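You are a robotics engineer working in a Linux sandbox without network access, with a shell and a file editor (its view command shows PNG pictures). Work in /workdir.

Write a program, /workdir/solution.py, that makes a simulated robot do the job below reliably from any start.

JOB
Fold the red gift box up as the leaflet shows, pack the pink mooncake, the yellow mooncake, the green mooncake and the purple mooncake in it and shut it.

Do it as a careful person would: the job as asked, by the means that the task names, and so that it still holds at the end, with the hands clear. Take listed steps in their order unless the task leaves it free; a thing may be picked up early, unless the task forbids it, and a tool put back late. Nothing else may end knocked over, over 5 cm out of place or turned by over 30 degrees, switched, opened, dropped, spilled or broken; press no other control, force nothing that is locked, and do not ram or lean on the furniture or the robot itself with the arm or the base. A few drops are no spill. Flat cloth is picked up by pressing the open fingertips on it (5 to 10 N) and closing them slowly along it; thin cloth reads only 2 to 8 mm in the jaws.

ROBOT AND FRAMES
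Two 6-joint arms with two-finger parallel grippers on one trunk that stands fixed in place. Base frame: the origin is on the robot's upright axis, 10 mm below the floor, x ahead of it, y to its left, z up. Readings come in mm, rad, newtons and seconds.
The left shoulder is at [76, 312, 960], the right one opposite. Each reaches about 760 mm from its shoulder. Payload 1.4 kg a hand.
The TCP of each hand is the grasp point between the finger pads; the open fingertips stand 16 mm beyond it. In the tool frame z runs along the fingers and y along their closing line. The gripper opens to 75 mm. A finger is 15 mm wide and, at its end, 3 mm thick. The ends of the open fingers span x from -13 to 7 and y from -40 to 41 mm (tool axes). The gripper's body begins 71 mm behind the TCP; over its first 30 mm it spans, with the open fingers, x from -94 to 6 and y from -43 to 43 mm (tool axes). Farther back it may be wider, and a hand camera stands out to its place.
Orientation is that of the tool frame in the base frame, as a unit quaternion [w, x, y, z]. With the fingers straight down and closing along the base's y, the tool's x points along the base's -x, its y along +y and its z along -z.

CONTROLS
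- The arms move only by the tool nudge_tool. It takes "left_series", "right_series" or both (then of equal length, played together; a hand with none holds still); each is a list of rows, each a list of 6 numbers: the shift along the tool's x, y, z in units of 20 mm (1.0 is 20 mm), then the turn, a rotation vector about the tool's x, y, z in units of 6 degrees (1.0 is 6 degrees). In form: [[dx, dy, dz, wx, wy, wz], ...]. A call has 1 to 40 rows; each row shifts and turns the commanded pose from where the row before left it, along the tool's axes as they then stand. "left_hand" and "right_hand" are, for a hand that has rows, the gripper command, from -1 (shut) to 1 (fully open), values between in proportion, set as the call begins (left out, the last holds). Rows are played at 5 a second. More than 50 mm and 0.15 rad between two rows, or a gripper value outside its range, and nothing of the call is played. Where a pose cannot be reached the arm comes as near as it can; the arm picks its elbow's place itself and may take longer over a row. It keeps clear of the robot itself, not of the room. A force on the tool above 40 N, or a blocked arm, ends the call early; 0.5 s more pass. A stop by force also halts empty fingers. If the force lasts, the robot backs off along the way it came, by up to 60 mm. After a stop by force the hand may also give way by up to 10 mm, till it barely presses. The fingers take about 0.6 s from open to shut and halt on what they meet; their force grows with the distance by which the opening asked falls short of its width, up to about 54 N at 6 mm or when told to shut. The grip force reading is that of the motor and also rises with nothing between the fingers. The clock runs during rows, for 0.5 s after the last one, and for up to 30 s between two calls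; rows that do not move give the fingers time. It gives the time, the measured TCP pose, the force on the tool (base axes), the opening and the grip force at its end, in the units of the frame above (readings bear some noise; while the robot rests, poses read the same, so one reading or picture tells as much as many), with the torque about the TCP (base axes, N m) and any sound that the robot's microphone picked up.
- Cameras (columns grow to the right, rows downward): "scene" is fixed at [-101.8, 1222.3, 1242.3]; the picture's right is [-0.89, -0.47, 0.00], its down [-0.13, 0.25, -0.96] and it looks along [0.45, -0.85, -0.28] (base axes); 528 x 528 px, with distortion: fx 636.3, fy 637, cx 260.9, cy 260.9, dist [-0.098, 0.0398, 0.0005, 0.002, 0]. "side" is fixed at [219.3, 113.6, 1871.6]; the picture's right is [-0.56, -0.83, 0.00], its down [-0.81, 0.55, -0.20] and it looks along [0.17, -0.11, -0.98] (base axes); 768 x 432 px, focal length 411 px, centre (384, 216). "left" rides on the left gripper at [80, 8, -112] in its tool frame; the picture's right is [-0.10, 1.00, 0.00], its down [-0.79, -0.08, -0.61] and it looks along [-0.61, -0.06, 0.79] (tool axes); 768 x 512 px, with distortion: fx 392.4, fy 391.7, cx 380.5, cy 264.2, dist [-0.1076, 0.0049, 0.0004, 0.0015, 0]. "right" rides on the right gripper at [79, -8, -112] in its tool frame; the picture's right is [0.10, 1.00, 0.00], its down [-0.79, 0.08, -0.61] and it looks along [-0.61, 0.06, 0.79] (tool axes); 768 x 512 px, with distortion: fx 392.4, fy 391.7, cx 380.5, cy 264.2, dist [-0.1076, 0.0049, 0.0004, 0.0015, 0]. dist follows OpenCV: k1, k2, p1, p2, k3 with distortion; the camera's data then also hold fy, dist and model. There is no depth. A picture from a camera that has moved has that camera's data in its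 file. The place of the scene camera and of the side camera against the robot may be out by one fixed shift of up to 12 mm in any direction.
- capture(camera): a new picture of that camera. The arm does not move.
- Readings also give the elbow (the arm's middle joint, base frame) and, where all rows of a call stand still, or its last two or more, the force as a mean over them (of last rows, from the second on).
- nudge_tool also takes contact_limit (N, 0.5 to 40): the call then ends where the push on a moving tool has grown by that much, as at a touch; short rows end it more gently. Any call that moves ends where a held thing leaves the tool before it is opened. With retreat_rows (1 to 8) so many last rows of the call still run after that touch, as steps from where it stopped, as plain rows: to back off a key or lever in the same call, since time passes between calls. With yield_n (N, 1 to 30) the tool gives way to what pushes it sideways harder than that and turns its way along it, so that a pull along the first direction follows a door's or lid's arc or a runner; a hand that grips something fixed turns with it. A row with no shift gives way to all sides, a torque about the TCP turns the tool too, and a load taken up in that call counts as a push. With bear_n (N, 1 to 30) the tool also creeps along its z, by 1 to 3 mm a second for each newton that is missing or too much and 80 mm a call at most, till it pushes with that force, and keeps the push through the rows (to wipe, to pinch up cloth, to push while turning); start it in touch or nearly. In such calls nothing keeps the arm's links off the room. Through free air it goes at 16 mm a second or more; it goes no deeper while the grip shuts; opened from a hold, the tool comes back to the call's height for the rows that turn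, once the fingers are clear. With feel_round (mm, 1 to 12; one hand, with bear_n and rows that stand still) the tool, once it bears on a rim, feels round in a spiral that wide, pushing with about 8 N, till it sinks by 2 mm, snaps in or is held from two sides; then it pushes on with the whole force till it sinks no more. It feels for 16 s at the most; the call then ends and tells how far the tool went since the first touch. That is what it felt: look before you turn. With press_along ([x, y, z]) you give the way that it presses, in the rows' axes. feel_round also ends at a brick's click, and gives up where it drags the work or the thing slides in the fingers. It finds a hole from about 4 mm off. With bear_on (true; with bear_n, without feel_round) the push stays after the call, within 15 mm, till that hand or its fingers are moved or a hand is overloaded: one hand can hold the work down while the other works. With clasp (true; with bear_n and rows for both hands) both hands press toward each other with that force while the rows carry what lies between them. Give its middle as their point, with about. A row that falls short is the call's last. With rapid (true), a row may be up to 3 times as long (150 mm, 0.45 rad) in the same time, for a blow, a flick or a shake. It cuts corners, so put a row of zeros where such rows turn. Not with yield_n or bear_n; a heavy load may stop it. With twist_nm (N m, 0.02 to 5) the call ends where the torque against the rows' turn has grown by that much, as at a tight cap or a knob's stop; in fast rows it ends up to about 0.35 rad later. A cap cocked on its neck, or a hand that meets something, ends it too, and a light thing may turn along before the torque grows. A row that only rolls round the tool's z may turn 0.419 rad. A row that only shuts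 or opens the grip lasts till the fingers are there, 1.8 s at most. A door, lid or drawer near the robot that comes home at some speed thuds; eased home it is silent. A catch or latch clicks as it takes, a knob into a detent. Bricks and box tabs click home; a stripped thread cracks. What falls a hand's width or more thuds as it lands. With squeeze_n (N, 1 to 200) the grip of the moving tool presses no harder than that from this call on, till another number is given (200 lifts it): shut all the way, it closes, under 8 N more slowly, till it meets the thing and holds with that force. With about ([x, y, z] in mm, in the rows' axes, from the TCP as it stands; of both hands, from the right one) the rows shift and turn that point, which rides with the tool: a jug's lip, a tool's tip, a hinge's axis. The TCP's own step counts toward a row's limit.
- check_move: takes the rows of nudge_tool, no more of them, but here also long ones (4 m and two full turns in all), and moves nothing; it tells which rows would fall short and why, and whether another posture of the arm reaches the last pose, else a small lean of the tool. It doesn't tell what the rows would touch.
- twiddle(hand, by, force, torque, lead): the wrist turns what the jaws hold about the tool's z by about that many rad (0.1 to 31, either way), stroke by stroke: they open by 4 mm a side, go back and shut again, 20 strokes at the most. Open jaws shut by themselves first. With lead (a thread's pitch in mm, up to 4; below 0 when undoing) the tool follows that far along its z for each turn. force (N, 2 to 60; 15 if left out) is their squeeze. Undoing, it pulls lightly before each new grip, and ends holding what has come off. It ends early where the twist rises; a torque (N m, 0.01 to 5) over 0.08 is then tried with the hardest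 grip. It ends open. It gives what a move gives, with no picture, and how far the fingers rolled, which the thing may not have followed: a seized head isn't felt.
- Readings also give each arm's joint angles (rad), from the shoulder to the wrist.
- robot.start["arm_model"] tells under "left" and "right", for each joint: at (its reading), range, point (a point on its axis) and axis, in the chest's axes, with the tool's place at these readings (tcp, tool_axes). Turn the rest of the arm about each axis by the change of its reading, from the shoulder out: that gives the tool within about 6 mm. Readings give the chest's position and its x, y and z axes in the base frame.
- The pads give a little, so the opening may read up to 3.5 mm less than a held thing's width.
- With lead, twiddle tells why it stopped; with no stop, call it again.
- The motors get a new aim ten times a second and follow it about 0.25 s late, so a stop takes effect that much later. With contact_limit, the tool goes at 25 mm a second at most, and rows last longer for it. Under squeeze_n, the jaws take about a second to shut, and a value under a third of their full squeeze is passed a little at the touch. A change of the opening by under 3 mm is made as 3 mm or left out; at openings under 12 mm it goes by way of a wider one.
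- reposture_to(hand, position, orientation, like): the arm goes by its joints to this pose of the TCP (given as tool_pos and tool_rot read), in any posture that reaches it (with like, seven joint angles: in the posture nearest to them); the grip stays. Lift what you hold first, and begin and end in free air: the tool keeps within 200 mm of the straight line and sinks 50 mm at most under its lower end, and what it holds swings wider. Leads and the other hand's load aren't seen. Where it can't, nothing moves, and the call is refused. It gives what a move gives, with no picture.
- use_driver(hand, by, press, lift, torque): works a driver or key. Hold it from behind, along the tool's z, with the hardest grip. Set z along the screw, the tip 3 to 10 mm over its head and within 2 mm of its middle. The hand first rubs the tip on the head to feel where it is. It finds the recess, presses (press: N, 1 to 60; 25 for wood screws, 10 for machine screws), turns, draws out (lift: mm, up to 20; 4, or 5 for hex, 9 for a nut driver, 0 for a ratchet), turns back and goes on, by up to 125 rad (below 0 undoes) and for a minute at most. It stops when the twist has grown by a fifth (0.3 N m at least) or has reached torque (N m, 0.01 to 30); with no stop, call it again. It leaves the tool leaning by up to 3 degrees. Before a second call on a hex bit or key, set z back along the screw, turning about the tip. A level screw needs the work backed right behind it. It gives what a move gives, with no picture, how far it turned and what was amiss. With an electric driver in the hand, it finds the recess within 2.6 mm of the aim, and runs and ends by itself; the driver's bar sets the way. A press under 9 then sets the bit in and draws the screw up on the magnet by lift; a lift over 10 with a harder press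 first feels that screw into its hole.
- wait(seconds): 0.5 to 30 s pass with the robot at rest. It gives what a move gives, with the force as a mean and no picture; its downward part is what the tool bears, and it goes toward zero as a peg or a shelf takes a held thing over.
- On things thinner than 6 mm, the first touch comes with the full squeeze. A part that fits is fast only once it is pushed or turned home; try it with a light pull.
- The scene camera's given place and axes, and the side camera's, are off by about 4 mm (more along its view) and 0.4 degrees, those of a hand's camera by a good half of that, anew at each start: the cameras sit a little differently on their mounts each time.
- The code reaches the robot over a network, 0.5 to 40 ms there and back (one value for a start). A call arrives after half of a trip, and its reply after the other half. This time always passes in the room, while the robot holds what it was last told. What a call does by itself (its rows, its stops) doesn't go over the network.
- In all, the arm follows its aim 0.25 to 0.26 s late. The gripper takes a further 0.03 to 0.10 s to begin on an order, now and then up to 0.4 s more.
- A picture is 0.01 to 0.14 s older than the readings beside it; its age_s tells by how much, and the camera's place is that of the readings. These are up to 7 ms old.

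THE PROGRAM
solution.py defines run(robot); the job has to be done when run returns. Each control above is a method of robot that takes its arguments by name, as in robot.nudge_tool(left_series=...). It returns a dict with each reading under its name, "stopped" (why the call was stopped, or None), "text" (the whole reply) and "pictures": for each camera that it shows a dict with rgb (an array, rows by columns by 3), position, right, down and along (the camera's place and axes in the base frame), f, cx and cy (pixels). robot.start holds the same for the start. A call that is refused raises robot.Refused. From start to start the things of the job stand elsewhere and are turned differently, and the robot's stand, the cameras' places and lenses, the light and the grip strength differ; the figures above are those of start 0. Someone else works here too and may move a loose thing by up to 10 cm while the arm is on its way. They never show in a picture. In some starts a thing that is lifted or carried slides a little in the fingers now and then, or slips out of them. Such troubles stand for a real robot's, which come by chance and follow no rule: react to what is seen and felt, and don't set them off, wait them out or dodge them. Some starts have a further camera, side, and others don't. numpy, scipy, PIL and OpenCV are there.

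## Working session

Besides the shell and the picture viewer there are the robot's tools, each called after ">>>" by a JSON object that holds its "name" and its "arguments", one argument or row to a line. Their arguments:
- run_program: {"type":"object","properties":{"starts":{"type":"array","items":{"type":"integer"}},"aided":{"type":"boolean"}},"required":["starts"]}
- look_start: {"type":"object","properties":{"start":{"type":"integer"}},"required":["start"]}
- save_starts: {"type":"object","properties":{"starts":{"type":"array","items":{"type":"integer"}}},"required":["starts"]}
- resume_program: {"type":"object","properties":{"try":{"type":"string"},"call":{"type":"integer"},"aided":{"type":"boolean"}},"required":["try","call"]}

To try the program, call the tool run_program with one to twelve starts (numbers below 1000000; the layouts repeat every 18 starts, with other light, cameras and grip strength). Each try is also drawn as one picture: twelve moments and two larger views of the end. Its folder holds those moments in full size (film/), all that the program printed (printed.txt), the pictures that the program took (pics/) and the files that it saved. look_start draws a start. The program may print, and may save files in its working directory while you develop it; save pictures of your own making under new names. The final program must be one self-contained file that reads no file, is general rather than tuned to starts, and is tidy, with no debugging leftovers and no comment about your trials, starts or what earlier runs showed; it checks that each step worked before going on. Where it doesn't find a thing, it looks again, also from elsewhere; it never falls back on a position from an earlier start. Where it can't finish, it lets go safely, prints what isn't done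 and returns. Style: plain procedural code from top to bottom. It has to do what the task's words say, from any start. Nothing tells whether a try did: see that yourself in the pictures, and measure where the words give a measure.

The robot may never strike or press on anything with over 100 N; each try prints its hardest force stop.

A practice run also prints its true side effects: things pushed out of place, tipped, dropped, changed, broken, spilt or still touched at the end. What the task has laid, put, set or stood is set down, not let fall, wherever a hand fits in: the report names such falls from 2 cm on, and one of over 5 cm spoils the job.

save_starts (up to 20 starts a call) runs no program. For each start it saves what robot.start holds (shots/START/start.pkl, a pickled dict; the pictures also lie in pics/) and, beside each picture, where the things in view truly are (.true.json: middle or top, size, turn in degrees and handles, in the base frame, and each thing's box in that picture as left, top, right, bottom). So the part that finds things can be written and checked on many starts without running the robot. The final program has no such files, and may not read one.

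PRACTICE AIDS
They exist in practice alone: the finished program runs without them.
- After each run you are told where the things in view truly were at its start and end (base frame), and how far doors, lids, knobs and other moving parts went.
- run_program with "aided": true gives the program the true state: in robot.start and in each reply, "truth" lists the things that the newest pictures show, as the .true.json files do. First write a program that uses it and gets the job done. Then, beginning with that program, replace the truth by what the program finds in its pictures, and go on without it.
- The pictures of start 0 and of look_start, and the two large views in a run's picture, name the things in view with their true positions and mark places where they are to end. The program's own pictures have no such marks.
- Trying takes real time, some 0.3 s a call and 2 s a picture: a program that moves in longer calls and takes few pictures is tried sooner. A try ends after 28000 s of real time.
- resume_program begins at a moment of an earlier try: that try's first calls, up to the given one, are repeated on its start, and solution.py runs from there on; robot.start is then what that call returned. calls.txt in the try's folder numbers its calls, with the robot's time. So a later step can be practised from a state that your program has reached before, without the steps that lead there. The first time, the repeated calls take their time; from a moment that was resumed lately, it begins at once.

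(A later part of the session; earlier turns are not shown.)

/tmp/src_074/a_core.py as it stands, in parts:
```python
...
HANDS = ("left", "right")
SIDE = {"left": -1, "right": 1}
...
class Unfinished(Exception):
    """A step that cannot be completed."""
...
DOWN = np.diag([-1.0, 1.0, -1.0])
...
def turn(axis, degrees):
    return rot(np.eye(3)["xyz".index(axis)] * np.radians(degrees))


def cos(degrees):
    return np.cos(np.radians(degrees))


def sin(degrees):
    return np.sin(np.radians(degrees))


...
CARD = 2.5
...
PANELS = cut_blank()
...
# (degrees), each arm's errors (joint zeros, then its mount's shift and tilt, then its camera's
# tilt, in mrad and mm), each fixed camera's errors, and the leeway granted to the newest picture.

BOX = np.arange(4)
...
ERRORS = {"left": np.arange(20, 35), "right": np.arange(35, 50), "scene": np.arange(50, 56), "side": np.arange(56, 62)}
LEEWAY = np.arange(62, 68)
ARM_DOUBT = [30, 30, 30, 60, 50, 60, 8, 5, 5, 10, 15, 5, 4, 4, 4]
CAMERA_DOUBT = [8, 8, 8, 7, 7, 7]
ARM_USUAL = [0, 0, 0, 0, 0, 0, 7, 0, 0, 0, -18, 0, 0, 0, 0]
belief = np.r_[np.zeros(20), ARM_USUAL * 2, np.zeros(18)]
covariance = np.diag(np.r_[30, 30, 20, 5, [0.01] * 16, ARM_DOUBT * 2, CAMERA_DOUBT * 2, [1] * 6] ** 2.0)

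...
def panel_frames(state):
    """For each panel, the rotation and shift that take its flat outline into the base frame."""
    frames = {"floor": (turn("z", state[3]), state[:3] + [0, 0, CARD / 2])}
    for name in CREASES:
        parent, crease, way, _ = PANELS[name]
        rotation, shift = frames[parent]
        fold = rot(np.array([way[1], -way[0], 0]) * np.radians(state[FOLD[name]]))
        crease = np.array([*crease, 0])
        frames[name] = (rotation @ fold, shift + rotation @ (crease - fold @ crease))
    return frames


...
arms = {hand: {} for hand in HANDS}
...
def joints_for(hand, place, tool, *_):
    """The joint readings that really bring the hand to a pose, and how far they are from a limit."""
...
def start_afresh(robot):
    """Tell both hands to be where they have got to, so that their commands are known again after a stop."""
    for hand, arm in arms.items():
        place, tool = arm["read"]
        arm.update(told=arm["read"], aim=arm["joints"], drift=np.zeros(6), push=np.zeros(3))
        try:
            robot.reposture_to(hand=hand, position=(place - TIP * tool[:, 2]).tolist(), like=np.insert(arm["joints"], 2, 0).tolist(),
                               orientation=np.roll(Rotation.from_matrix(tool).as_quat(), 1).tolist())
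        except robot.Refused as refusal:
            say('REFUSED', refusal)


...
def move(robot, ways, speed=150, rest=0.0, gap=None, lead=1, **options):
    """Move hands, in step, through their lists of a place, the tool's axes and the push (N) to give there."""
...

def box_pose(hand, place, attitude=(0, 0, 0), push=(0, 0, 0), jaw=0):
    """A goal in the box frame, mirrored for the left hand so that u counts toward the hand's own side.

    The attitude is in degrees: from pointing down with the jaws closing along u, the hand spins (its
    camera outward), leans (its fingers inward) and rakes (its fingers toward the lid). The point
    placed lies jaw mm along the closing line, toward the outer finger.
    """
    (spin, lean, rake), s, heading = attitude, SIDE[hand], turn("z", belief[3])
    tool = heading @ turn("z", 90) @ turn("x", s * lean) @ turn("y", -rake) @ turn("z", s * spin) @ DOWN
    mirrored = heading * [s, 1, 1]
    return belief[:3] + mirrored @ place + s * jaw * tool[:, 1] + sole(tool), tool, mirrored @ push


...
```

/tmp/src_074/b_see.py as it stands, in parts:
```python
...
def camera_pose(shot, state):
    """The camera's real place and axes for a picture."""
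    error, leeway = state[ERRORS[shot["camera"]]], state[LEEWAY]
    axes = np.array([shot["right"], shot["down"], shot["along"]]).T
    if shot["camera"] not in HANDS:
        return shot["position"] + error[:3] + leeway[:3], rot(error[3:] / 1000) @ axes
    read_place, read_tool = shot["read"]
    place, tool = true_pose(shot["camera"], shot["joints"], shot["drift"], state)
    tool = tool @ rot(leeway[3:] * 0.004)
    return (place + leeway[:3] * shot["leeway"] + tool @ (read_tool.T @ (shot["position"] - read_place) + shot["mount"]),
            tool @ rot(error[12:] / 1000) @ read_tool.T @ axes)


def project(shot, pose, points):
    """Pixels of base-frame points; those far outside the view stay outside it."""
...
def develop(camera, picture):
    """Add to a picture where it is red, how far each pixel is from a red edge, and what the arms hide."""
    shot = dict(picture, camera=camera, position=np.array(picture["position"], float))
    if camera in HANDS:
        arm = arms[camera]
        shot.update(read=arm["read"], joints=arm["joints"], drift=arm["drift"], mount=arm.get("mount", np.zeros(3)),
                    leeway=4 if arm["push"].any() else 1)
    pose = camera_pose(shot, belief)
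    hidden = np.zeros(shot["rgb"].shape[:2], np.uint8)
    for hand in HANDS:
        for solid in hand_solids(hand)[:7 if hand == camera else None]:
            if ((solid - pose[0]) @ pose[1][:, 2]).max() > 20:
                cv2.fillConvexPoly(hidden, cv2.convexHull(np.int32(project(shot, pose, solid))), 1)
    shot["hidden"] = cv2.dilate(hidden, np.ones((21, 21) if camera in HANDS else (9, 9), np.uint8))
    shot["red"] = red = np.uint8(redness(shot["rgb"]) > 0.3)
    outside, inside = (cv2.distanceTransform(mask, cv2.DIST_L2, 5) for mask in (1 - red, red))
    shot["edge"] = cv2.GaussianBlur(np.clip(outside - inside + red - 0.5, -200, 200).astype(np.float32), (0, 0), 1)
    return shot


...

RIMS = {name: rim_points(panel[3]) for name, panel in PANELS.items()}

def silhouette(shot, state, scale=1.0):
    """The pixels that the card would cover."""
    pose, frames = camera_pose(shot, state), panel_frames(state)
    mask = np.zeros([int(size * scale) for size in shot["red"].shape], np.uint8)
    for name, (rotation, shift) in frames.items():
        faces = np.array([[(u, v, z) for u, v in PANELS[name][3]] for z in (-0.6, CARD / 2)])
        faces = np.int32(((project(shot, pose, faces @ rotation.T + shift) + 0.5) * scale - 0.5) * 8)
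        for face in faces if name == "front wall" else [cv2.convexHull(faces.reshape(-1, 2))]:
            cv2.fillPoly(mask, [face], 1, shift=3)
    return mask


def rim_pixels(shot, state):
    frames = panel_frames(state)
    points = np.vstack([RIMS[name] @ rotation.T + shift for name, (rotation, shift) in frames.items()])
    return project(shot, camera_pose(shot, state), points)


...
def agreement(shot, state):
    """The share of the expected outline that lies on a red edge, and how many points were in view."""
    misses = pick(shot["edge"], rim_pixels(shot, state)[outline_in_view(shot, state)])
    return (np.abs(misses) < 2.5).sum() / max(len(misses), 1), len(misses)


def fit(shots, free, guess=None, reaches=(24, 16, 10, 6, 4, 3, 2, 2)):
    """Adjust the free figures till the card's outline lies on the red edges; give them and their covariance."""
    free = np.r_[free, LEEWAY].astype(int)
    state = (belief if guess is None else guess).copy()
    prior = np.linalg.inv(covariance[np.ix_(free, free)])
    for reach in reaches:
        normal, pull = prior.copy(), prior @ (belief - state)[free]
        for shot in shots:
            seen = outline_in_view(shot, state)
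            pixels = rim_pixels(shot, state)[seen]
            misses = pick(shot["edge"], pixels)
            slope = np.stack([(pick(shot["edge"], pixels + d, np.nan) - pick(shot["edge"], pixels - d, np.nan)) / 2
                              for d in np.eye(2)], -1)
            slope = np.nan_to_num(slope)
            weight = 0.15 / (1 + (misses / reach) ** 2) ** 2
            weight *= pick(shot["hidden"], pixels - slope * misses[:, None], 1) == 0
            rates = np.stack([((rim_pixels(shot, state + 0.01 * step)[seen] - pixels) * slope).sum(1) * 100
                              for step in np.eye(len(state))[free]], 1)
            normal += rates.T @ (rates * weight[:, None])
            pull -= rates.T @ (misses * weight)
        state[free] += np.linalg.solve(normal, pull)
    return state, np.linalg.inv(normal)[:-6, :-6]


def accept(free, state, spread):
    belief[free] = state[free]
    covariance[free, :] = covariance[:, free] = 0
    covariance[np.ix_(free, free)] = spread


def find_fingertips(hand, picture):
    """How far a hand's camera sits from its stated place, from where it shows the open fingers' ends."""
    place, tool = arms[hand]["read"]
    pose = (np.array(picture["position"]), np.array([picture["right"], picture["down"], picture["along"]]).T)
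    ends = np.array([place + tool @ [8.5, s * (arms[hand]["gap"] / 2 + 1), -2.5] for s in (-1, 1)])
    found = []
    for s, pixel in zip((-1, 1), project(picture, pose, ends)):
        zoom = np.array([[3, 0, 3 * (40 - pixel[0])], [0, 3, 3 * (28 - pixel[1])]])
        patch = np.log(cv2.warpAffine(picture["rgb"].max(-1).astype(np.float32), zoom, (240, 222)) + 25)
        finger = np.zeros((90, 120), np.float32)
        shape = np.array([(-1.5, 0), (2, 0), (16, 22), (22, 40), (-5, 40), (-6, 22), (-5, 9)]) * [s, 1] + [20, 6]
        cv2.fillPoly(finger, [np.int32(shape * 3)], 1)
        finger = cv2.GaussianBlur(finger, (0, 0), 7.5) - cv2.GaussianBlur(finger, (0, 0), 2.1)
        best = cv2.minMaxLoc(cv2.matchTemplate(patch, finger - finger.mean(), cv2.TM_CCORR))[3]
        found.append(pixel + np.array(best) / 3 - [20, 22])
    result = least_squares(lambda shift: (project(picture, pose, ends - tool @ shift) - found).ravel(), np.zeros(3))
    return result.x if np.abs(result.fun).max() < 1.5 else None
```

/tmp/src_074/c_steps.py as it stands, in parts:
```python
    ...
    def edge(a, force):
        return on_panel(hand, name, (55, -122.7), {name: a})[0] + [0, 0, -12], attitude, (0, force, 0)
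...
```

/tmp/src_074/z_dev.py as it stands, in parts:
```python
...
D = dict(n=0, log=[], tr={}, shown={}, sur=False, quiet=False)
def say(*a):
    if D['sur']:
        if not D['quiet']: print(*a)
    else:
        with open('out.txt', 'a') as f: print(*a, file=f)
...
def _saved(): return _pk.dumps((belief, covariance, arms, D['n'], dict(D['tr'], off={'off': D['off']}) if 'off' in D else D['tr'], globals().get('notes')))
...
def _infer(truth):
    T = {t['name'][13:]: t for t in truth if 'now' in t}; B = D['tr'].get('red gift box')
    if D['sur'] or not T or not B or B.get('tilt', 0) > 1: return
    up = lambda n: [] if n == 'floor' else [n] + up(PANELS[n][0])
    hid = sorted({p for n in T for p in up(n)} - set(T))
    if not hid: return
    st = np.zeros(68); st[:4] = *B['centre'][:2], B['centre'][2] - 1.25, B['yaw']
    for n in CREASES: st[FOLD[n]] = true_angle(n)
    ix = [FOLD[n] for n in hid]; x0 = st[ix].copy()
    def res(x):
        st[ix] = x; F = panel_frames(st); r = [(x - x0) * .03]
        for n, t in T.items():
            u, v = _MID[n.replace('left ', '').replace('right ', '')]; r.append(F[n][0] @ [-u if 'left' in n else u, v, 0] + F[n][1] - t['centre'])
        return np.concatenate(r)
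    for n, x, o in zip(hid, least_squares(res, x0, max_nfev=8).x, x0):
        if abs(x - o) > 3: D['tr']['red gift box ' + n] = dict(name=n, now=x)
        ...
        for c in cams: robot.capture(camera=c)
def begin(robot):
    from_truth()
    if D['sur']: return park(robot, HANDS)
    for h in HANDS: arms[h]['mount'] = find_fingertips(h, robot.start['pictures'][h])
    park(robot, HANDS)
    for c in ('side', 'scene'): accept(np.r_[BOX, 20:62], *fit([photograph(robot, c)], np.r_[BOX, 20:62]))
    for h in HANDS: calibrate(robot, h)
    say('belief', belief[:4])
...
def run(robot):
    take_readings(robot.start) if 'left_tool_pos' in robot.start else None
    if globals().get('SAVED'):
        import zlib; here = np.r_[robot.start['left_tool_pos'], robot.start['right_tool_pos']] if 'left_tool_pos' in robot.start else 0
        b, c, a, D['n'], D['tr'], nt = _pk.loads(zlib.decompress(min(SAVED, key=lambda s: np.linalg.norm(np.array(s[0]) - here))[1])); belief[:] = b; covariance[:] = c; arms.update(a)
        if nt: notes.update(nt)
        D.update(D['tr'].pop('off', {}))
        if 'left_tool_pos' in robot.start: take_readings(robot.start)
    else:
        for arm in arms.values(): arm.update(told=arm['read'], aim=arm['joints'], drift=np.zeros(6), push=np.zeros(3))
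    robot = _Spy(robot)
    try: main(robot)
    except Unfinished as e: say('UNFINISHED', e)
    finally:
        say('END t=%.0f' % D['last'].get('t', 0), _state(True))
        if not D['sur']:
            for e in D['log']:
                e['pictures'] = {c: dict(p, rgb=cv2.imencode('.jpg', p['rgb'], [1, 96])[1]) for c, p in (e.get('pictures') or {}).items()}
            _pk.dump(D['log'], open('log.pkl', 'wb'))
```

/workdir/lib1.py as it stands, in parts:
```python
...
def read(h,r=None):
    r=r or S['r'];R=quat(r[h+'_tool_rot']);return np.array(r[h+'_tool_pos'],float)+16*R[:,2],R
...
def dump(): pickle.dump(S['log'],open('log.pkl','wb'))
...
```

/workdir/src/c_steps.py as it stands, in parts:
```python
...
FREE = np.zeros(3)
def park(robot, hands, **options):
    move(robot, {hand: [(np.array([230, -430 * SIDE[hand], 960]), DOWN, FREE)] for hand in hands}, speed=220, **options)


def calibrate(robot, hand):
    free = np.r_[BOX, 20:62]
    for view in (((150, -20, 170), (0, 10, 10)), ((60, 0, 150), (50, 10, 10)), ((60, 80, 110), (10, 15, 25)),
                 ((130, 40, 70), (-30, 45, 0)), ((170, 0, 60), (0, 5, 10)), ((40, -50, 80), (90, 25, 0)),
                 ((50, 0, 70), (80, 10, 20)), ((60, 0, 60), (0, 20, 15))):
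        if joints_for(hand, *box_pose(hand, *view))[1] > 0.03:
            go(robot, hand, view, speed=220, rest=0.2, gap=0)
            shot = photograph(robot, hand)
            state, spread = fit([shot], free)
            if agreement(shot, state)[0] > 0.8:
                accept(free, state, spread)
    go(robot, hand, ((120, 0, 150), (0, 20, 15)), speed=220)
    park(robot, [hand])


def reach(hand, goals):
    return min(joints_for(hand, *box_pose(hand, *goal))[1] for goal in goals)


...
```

View /workdir/v/a.png

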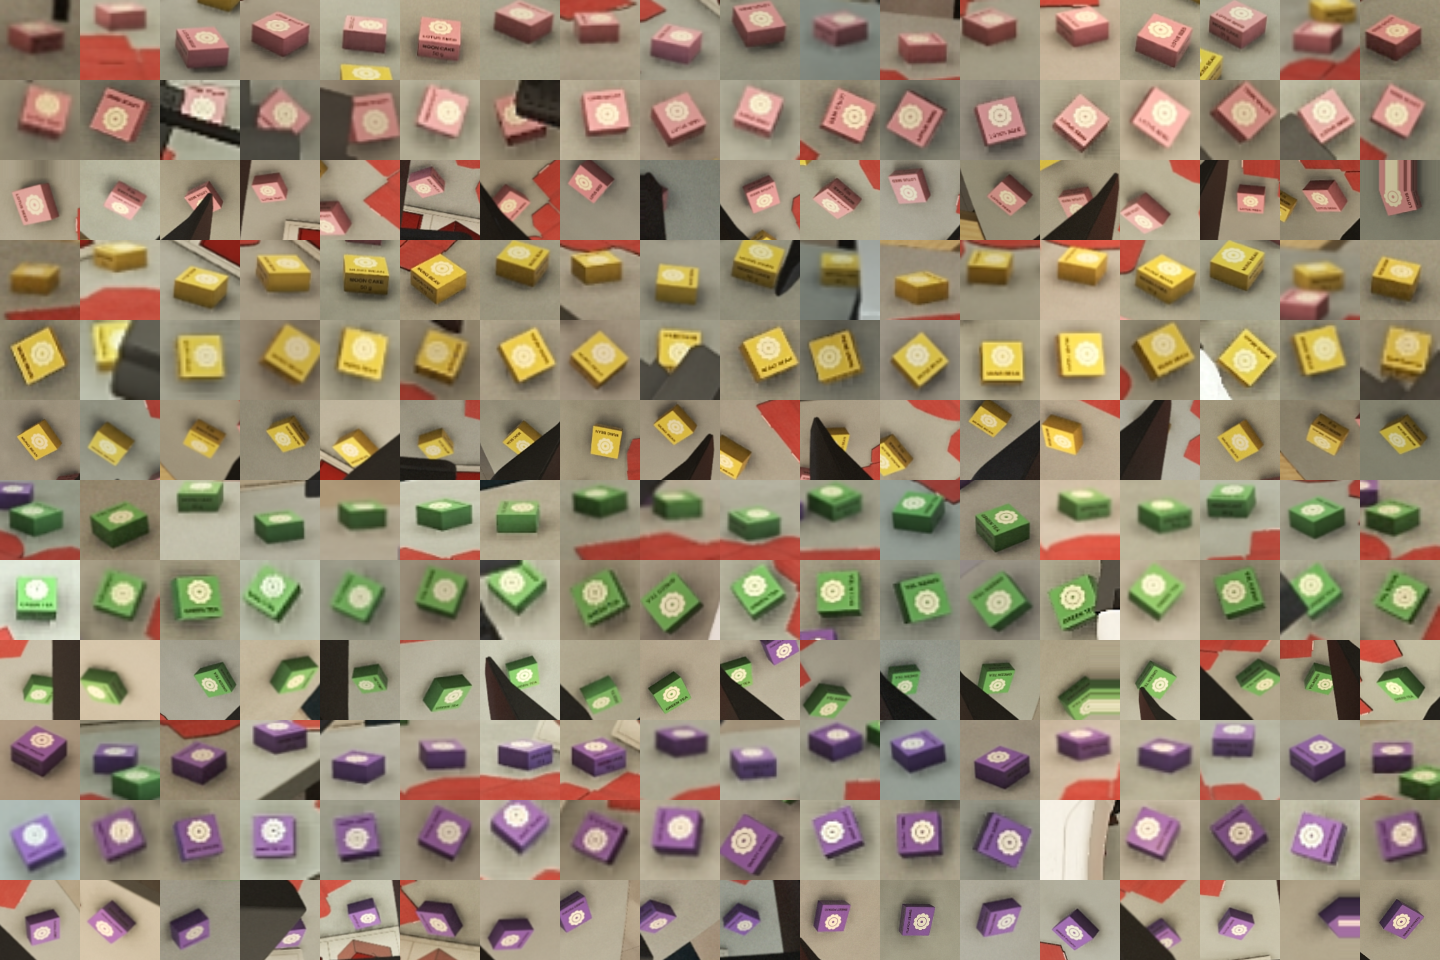

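```bash
cd /workdir && python3 - <<'E'
import re
s=open('src/a_core.py').read()
s=s.replace('''# tilt, in mrad and mm), each fixed camera's errors, and the leeway granted to the newest picture.''','''# tilt, in mrad and mm), each fixed camera's errors, the leeway granted to the newest pictures, and
# how far the box's floor is rocked up about its back edge.''')
s=s.replace('LEEWAY = np.arange(62, 68)\n','LEEWAY = np.arange(62, 68)\nROCK = 68\n')
s=s.replace('ARM_USUAL * 2, np.zeros(18)]','ARM_USUAL * 2, np.zeros(19)]').replace('CAMERA_DOUBT * 2, [1] * 6]','CAMERA_DOUBT * 2, [1] * 6, 0.01]')
s=s.replace('''    frames = {"floor": (turn("z", state[3]), state[:3] + [0, 0, CARD / 2])}
''','''    heading, rock = turn("z", state[3]), turn("x", -state[ROCK])
    frames = {"floor": (heading @ rock, state[:3] + heading @ ([0, 64, CARD / 2] - 64 * rock[:, 1]))}
''')
s=s.replace('''def box_pose(hand, place, attitude=(0, 0, 0), push=(0, 0, 0), jaw=0):''','''def box_pose(hand, place, attitude=(0, 0, 0), push=(0, 0, 0), jaw=0, box=belief):''')
s=s.replace('''    (spin, lean, rake), s, heading = attitude, SIDE[hand], turn("z", belief[3])''','''    (spin, lean, rake), s, heading = attitude, SIDE[hand], turn("z", box[3])''')
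s=s.replace('''    return belief[:3] + mirrored @ place + s * jaw''','''    return box[:3] + mirrored @ place + s * jaw''')
open('src/a_core.py','w').write(s)

s=open('src/b_see.py').read()
s=s.replace('+ shot["mount"]),','+ arms[shot["camera"]]["mount"]),')
s=s.replace(''' mount=arm.get("mount", np.zeros(3)),
                    leeway''',''' leeway''')
s=s.replace('''    return shot


def photograph''','''    shot["vote"] = cv2.resize((2.0 * red - 1) * (1 - shot["hidden"]), None, fx=0.25, fy=0.25, interpolation=cv2.INTER_AREA)
    shot["vote"] *= (4 * np.linalg.norm(pose[0] - belief[:3]) / shot["f"]) ** 2
    return shot


def photograph''')
s=s.replace('''    mask = np.zeros([int(size * scale) for size in shot["red"].shape], np.uint8)
    for name, (rotation, shift) in frames.items():
        faces = np.array([[(u, v, z) for u, v in PANELS[name][3]] for z in (-0.6, CARD / 2)])
        faces = np.int32(((project(shot, pose, faces @ rotation.T + shift) + 0.5) * scale - 0.5) * 8)
        for face in faces if name == "front wall" else [cv2.convexHull(faces.reshape(-1, 2))]:
            cv2.fillPoly(mask, [face], 1, shift=3)
    return mask
''','''    mask = np.zeros([round(size * scale) for size in shot["red"].shape], np.uint8)
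    points = np.vstack([FACES[name] @ rotation.T + shift for name, (rotation, shift) in frames.items()])
    pixels = np.int32(((project(shot, pose, points) + 0.5) * scale - 0.5) * 8)
    for name, faces in zip(frames, np.split(pixels, np.cumsum([len(FACES[name]) for name in frames]))):
        for face in np.split(faces, 2) if name == "front wall" else [cv2.convexHull(faces)]:
            cv2.fillPoly(mask, [face], 1, shift=3)
    return mask


def overlap(shots, state):
    """How much more red than other colour the card would cover, in square mm."""
    return sum((silhouette(shot, state, 0.25) * shot["vote"]).sum() for shot in shots)


def climb(shots, state, strides):
    """Change figures, by ever smaller shares of their strides, while that makes the card cover more red."""
    best = overlap(shots, state)
    for share in (2, 1, 0.5, 0.25):
        before = -np.inf
        while best > before:
            before = best
            for index, stride in strides.items():
                for step in (share * stride, -share * stride):
                    trial = state + step * np.eye(len(state))[index]
                    score = overlap(shots, trial)
                    if score > best + 40:
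                        best, state = score, trial
    return state
''')
s=s.replace('''RIMS = {name''','''FACES = {name: np.array([(u, v, z) for z in (-0.6, CARD / 2) for u, v in panel[3]]) for name, panel in PANELS.items()}
RIMS = {name''')
open('src/b_see.py','w').write(s)

s=open('src/c_steps.py').read()
a=s.index('def calibrate');b=s.index('def reach')
s=s[:a]+'''def fixed_cameras(robot):
    return [camera for camera in ("scene", "side") if camera in robot.start["pictures"]]


def look_around(robot, x, y, z, outward, tilt):
    """Pictures from both hands, held alike over the table."""
    move(robot, {hand: [(np.array([x, -y * s, z]), turn("z", -outward * s) @ turn("y", -tilt) @ DOWN, FREE)]
                 for hand, s in SIDE.items()}, speed=220, rest=0.4)
    return [photograph(robot, hand) for hand in HANDS]


def find_blank(shots):
    """Set the belief to where the flat blank shows; tell whether it was found."""
    guesses = [np.r_[x + 60 * sin(heading), y - 60 * cos(heading), belief[2], heading, belief[4:]]
               for x in (350, 450, 550) for y in range(-400, 401, 100) for heading in range(-180, 180, 30)]
    guesses.sort(key=lambda state: -overlap(shots, state))
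    guesses = [next(state for state in guesses if state[3] == heading) for heading in range(-180, 180, 30)]
    belief[:] = max((climb(shots, state, {0: 20, 1: 20, 3: 6}) for state in guesses), key=lambda state: overlap(shots, state))
    return overlap(shots, belief) > 60000


def learn_from(shot):
    """Refine the box's place and the errors of one camera and its arm."""
    free = np.r_[BOX, 20:62]
    for reaches in ((24, 16, 10, 6, 4, 3, 2, 2), (60, 50, 40, 30, 24, 16, 10, 6, 4, 3, 2, 2)):
        state, spread = fit([shot], free, reaches=reaches)
        share, count = agreement(shot, state)
        say('   learn', shot['camera'], '%.2f' % share, count, state[:4])
        if share > 0.8 and count > 80:
            return accept(free, state, spread)


def calibrate(robot, hand):
    """Learn an arm's errors from its camera's views of the flat blank; give the pictures."""
    middle = np.r_[belief[:3] + turn("z", belief[3]) @ [0, 40, 0] - [40, 0, 0], -90]
    shots = []
    for view in (((150, -20, 170), (0, 10, 10)), ((60, 0, 150), (50, 10, 10)), ((60, 80, 110), (10, 15, 25)),
                 ((130, 40, 70), (-30, 45, 0)), ((170, 0, 60), (0, 5, 10)), ((40, -50, 80), (90, 25, 0)),
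                 ((50, 0, 70), (80, 10, 20)), ((60, 0, 60), (0, 20, 15)), ((200, -20, 150), (70, 35, 10))):
        goal = box_pose(hand, *view, box=middle)
        if joints_for(hand, *goal)[1] > 0.03:
            move(robot, {hand: [goal]}, speed=220, rest=0.2, gap=0)
            shots.append(photograph(robot, hand))
            learn_from(shots[-1])
    park(robot, [hand])
    return shots


def survey(robot):
    belief[:3] = 450, 0, 740
    shots = look_around(robot, 230, 430, 960, 0, 0) + [photograph(robot, camera) for camera in fixed_cameras(robot)]
    shots += look_around(robot, 350, 260, 1010, 0, 30) + look_around(robot, 330, 200, 980, -35, 10)
    for hand in HANDS:
        found = [find_fingertips(shot) for shot in shots if shot["camera"] == hand]
        say('mount', found)
        arms[hand]["mount"] = np.median([shift for shift in found if shift is not None] or [FREE], axis=0)
    park(robot, HANDS)
    if not find_blank(shots):
        raise Unfinished("the flat box was not found")
    say('found', belief[:4], overlap(shots, belief))
    for shot in sorted(shots[::-1], key=lambda shot: shot["camera"] in HANDS):
        learn_from(shot)
    return shots + calibrate(robot, "left") + calibrate(robot, "right")


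'''+s[b:]
open('src/c_steps.py','w').write(s)

s=open('src/b_see.py').read()
s=s.replace('def find_fingertips(hand, picture):','def find_fingertips(picture):').replace('''    place, tool = arms[hand]["read"]
    pose = (np.array(picture''','''    place, tool = picture["read"]
    pose = (np.array(picture''').replace('s * (arms[hand]["gap"] / 2 + 1), -2.5]','s * 38.5, -2.5]')
s=s.replace('''            rates = np.stack([((rim_pixels(shot, state + 0.01 * step)[seen] - pixels) * slope).sum(1) * 100
                              for step in np.eye(len(state))[free]], 1)
''','''            rates = np.zeros((len(pixels), len(free)))
            for column, index in enumerate(free):
                if not 20 <= index < 62 or index in ERRORS[shot["camera"]]:
                    moved = rim_pixels(shot, state + 0.01 * np.eye(len(state))[index])[seen]
                    rates[:, column] = ((moved - pixels) * slope).sum(1) * 100
''')
open('src/b_see.py','w').write(s)

s=open('src/z_dev.py').read()
s=s.replace("st = np.zeros(68)","st = np.zeros(69)").replace("belief[:] = b; covariance[:] = c","belief[:len(b)] = b; covariance[:len(b), :len(b)] = c")
s=s.replace("push=np.zeros(3))\n    robot = _Spy","push=np.zeros(3), mount=np.zeros(3))\n    robot = _Spy")
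a=s.index('def begin');b=s.index('_run = ');s=s[:a]+s[b:]
open('src/z_dev.py','w').write(s)
E
cat > exp/h2.py <<'E'
def main(robot):
    shots=survey(robot)
    t=D['tr']['red gift box'];say('RESULT',belief[:4]-np.r_[t['centre'],t['yaw']]+[0,0,1.25,0])
    _pk.dump(([{k:(cv2.imencode('.png',v)[1] if k in('rgb','hidden') else v) for k,v in s.items() if k not in('red','edge','vote')} for s in shots],_saved()),open('shots.pkl','wb'))
E
python3 mk.py h2
```

```text
(no output)
```

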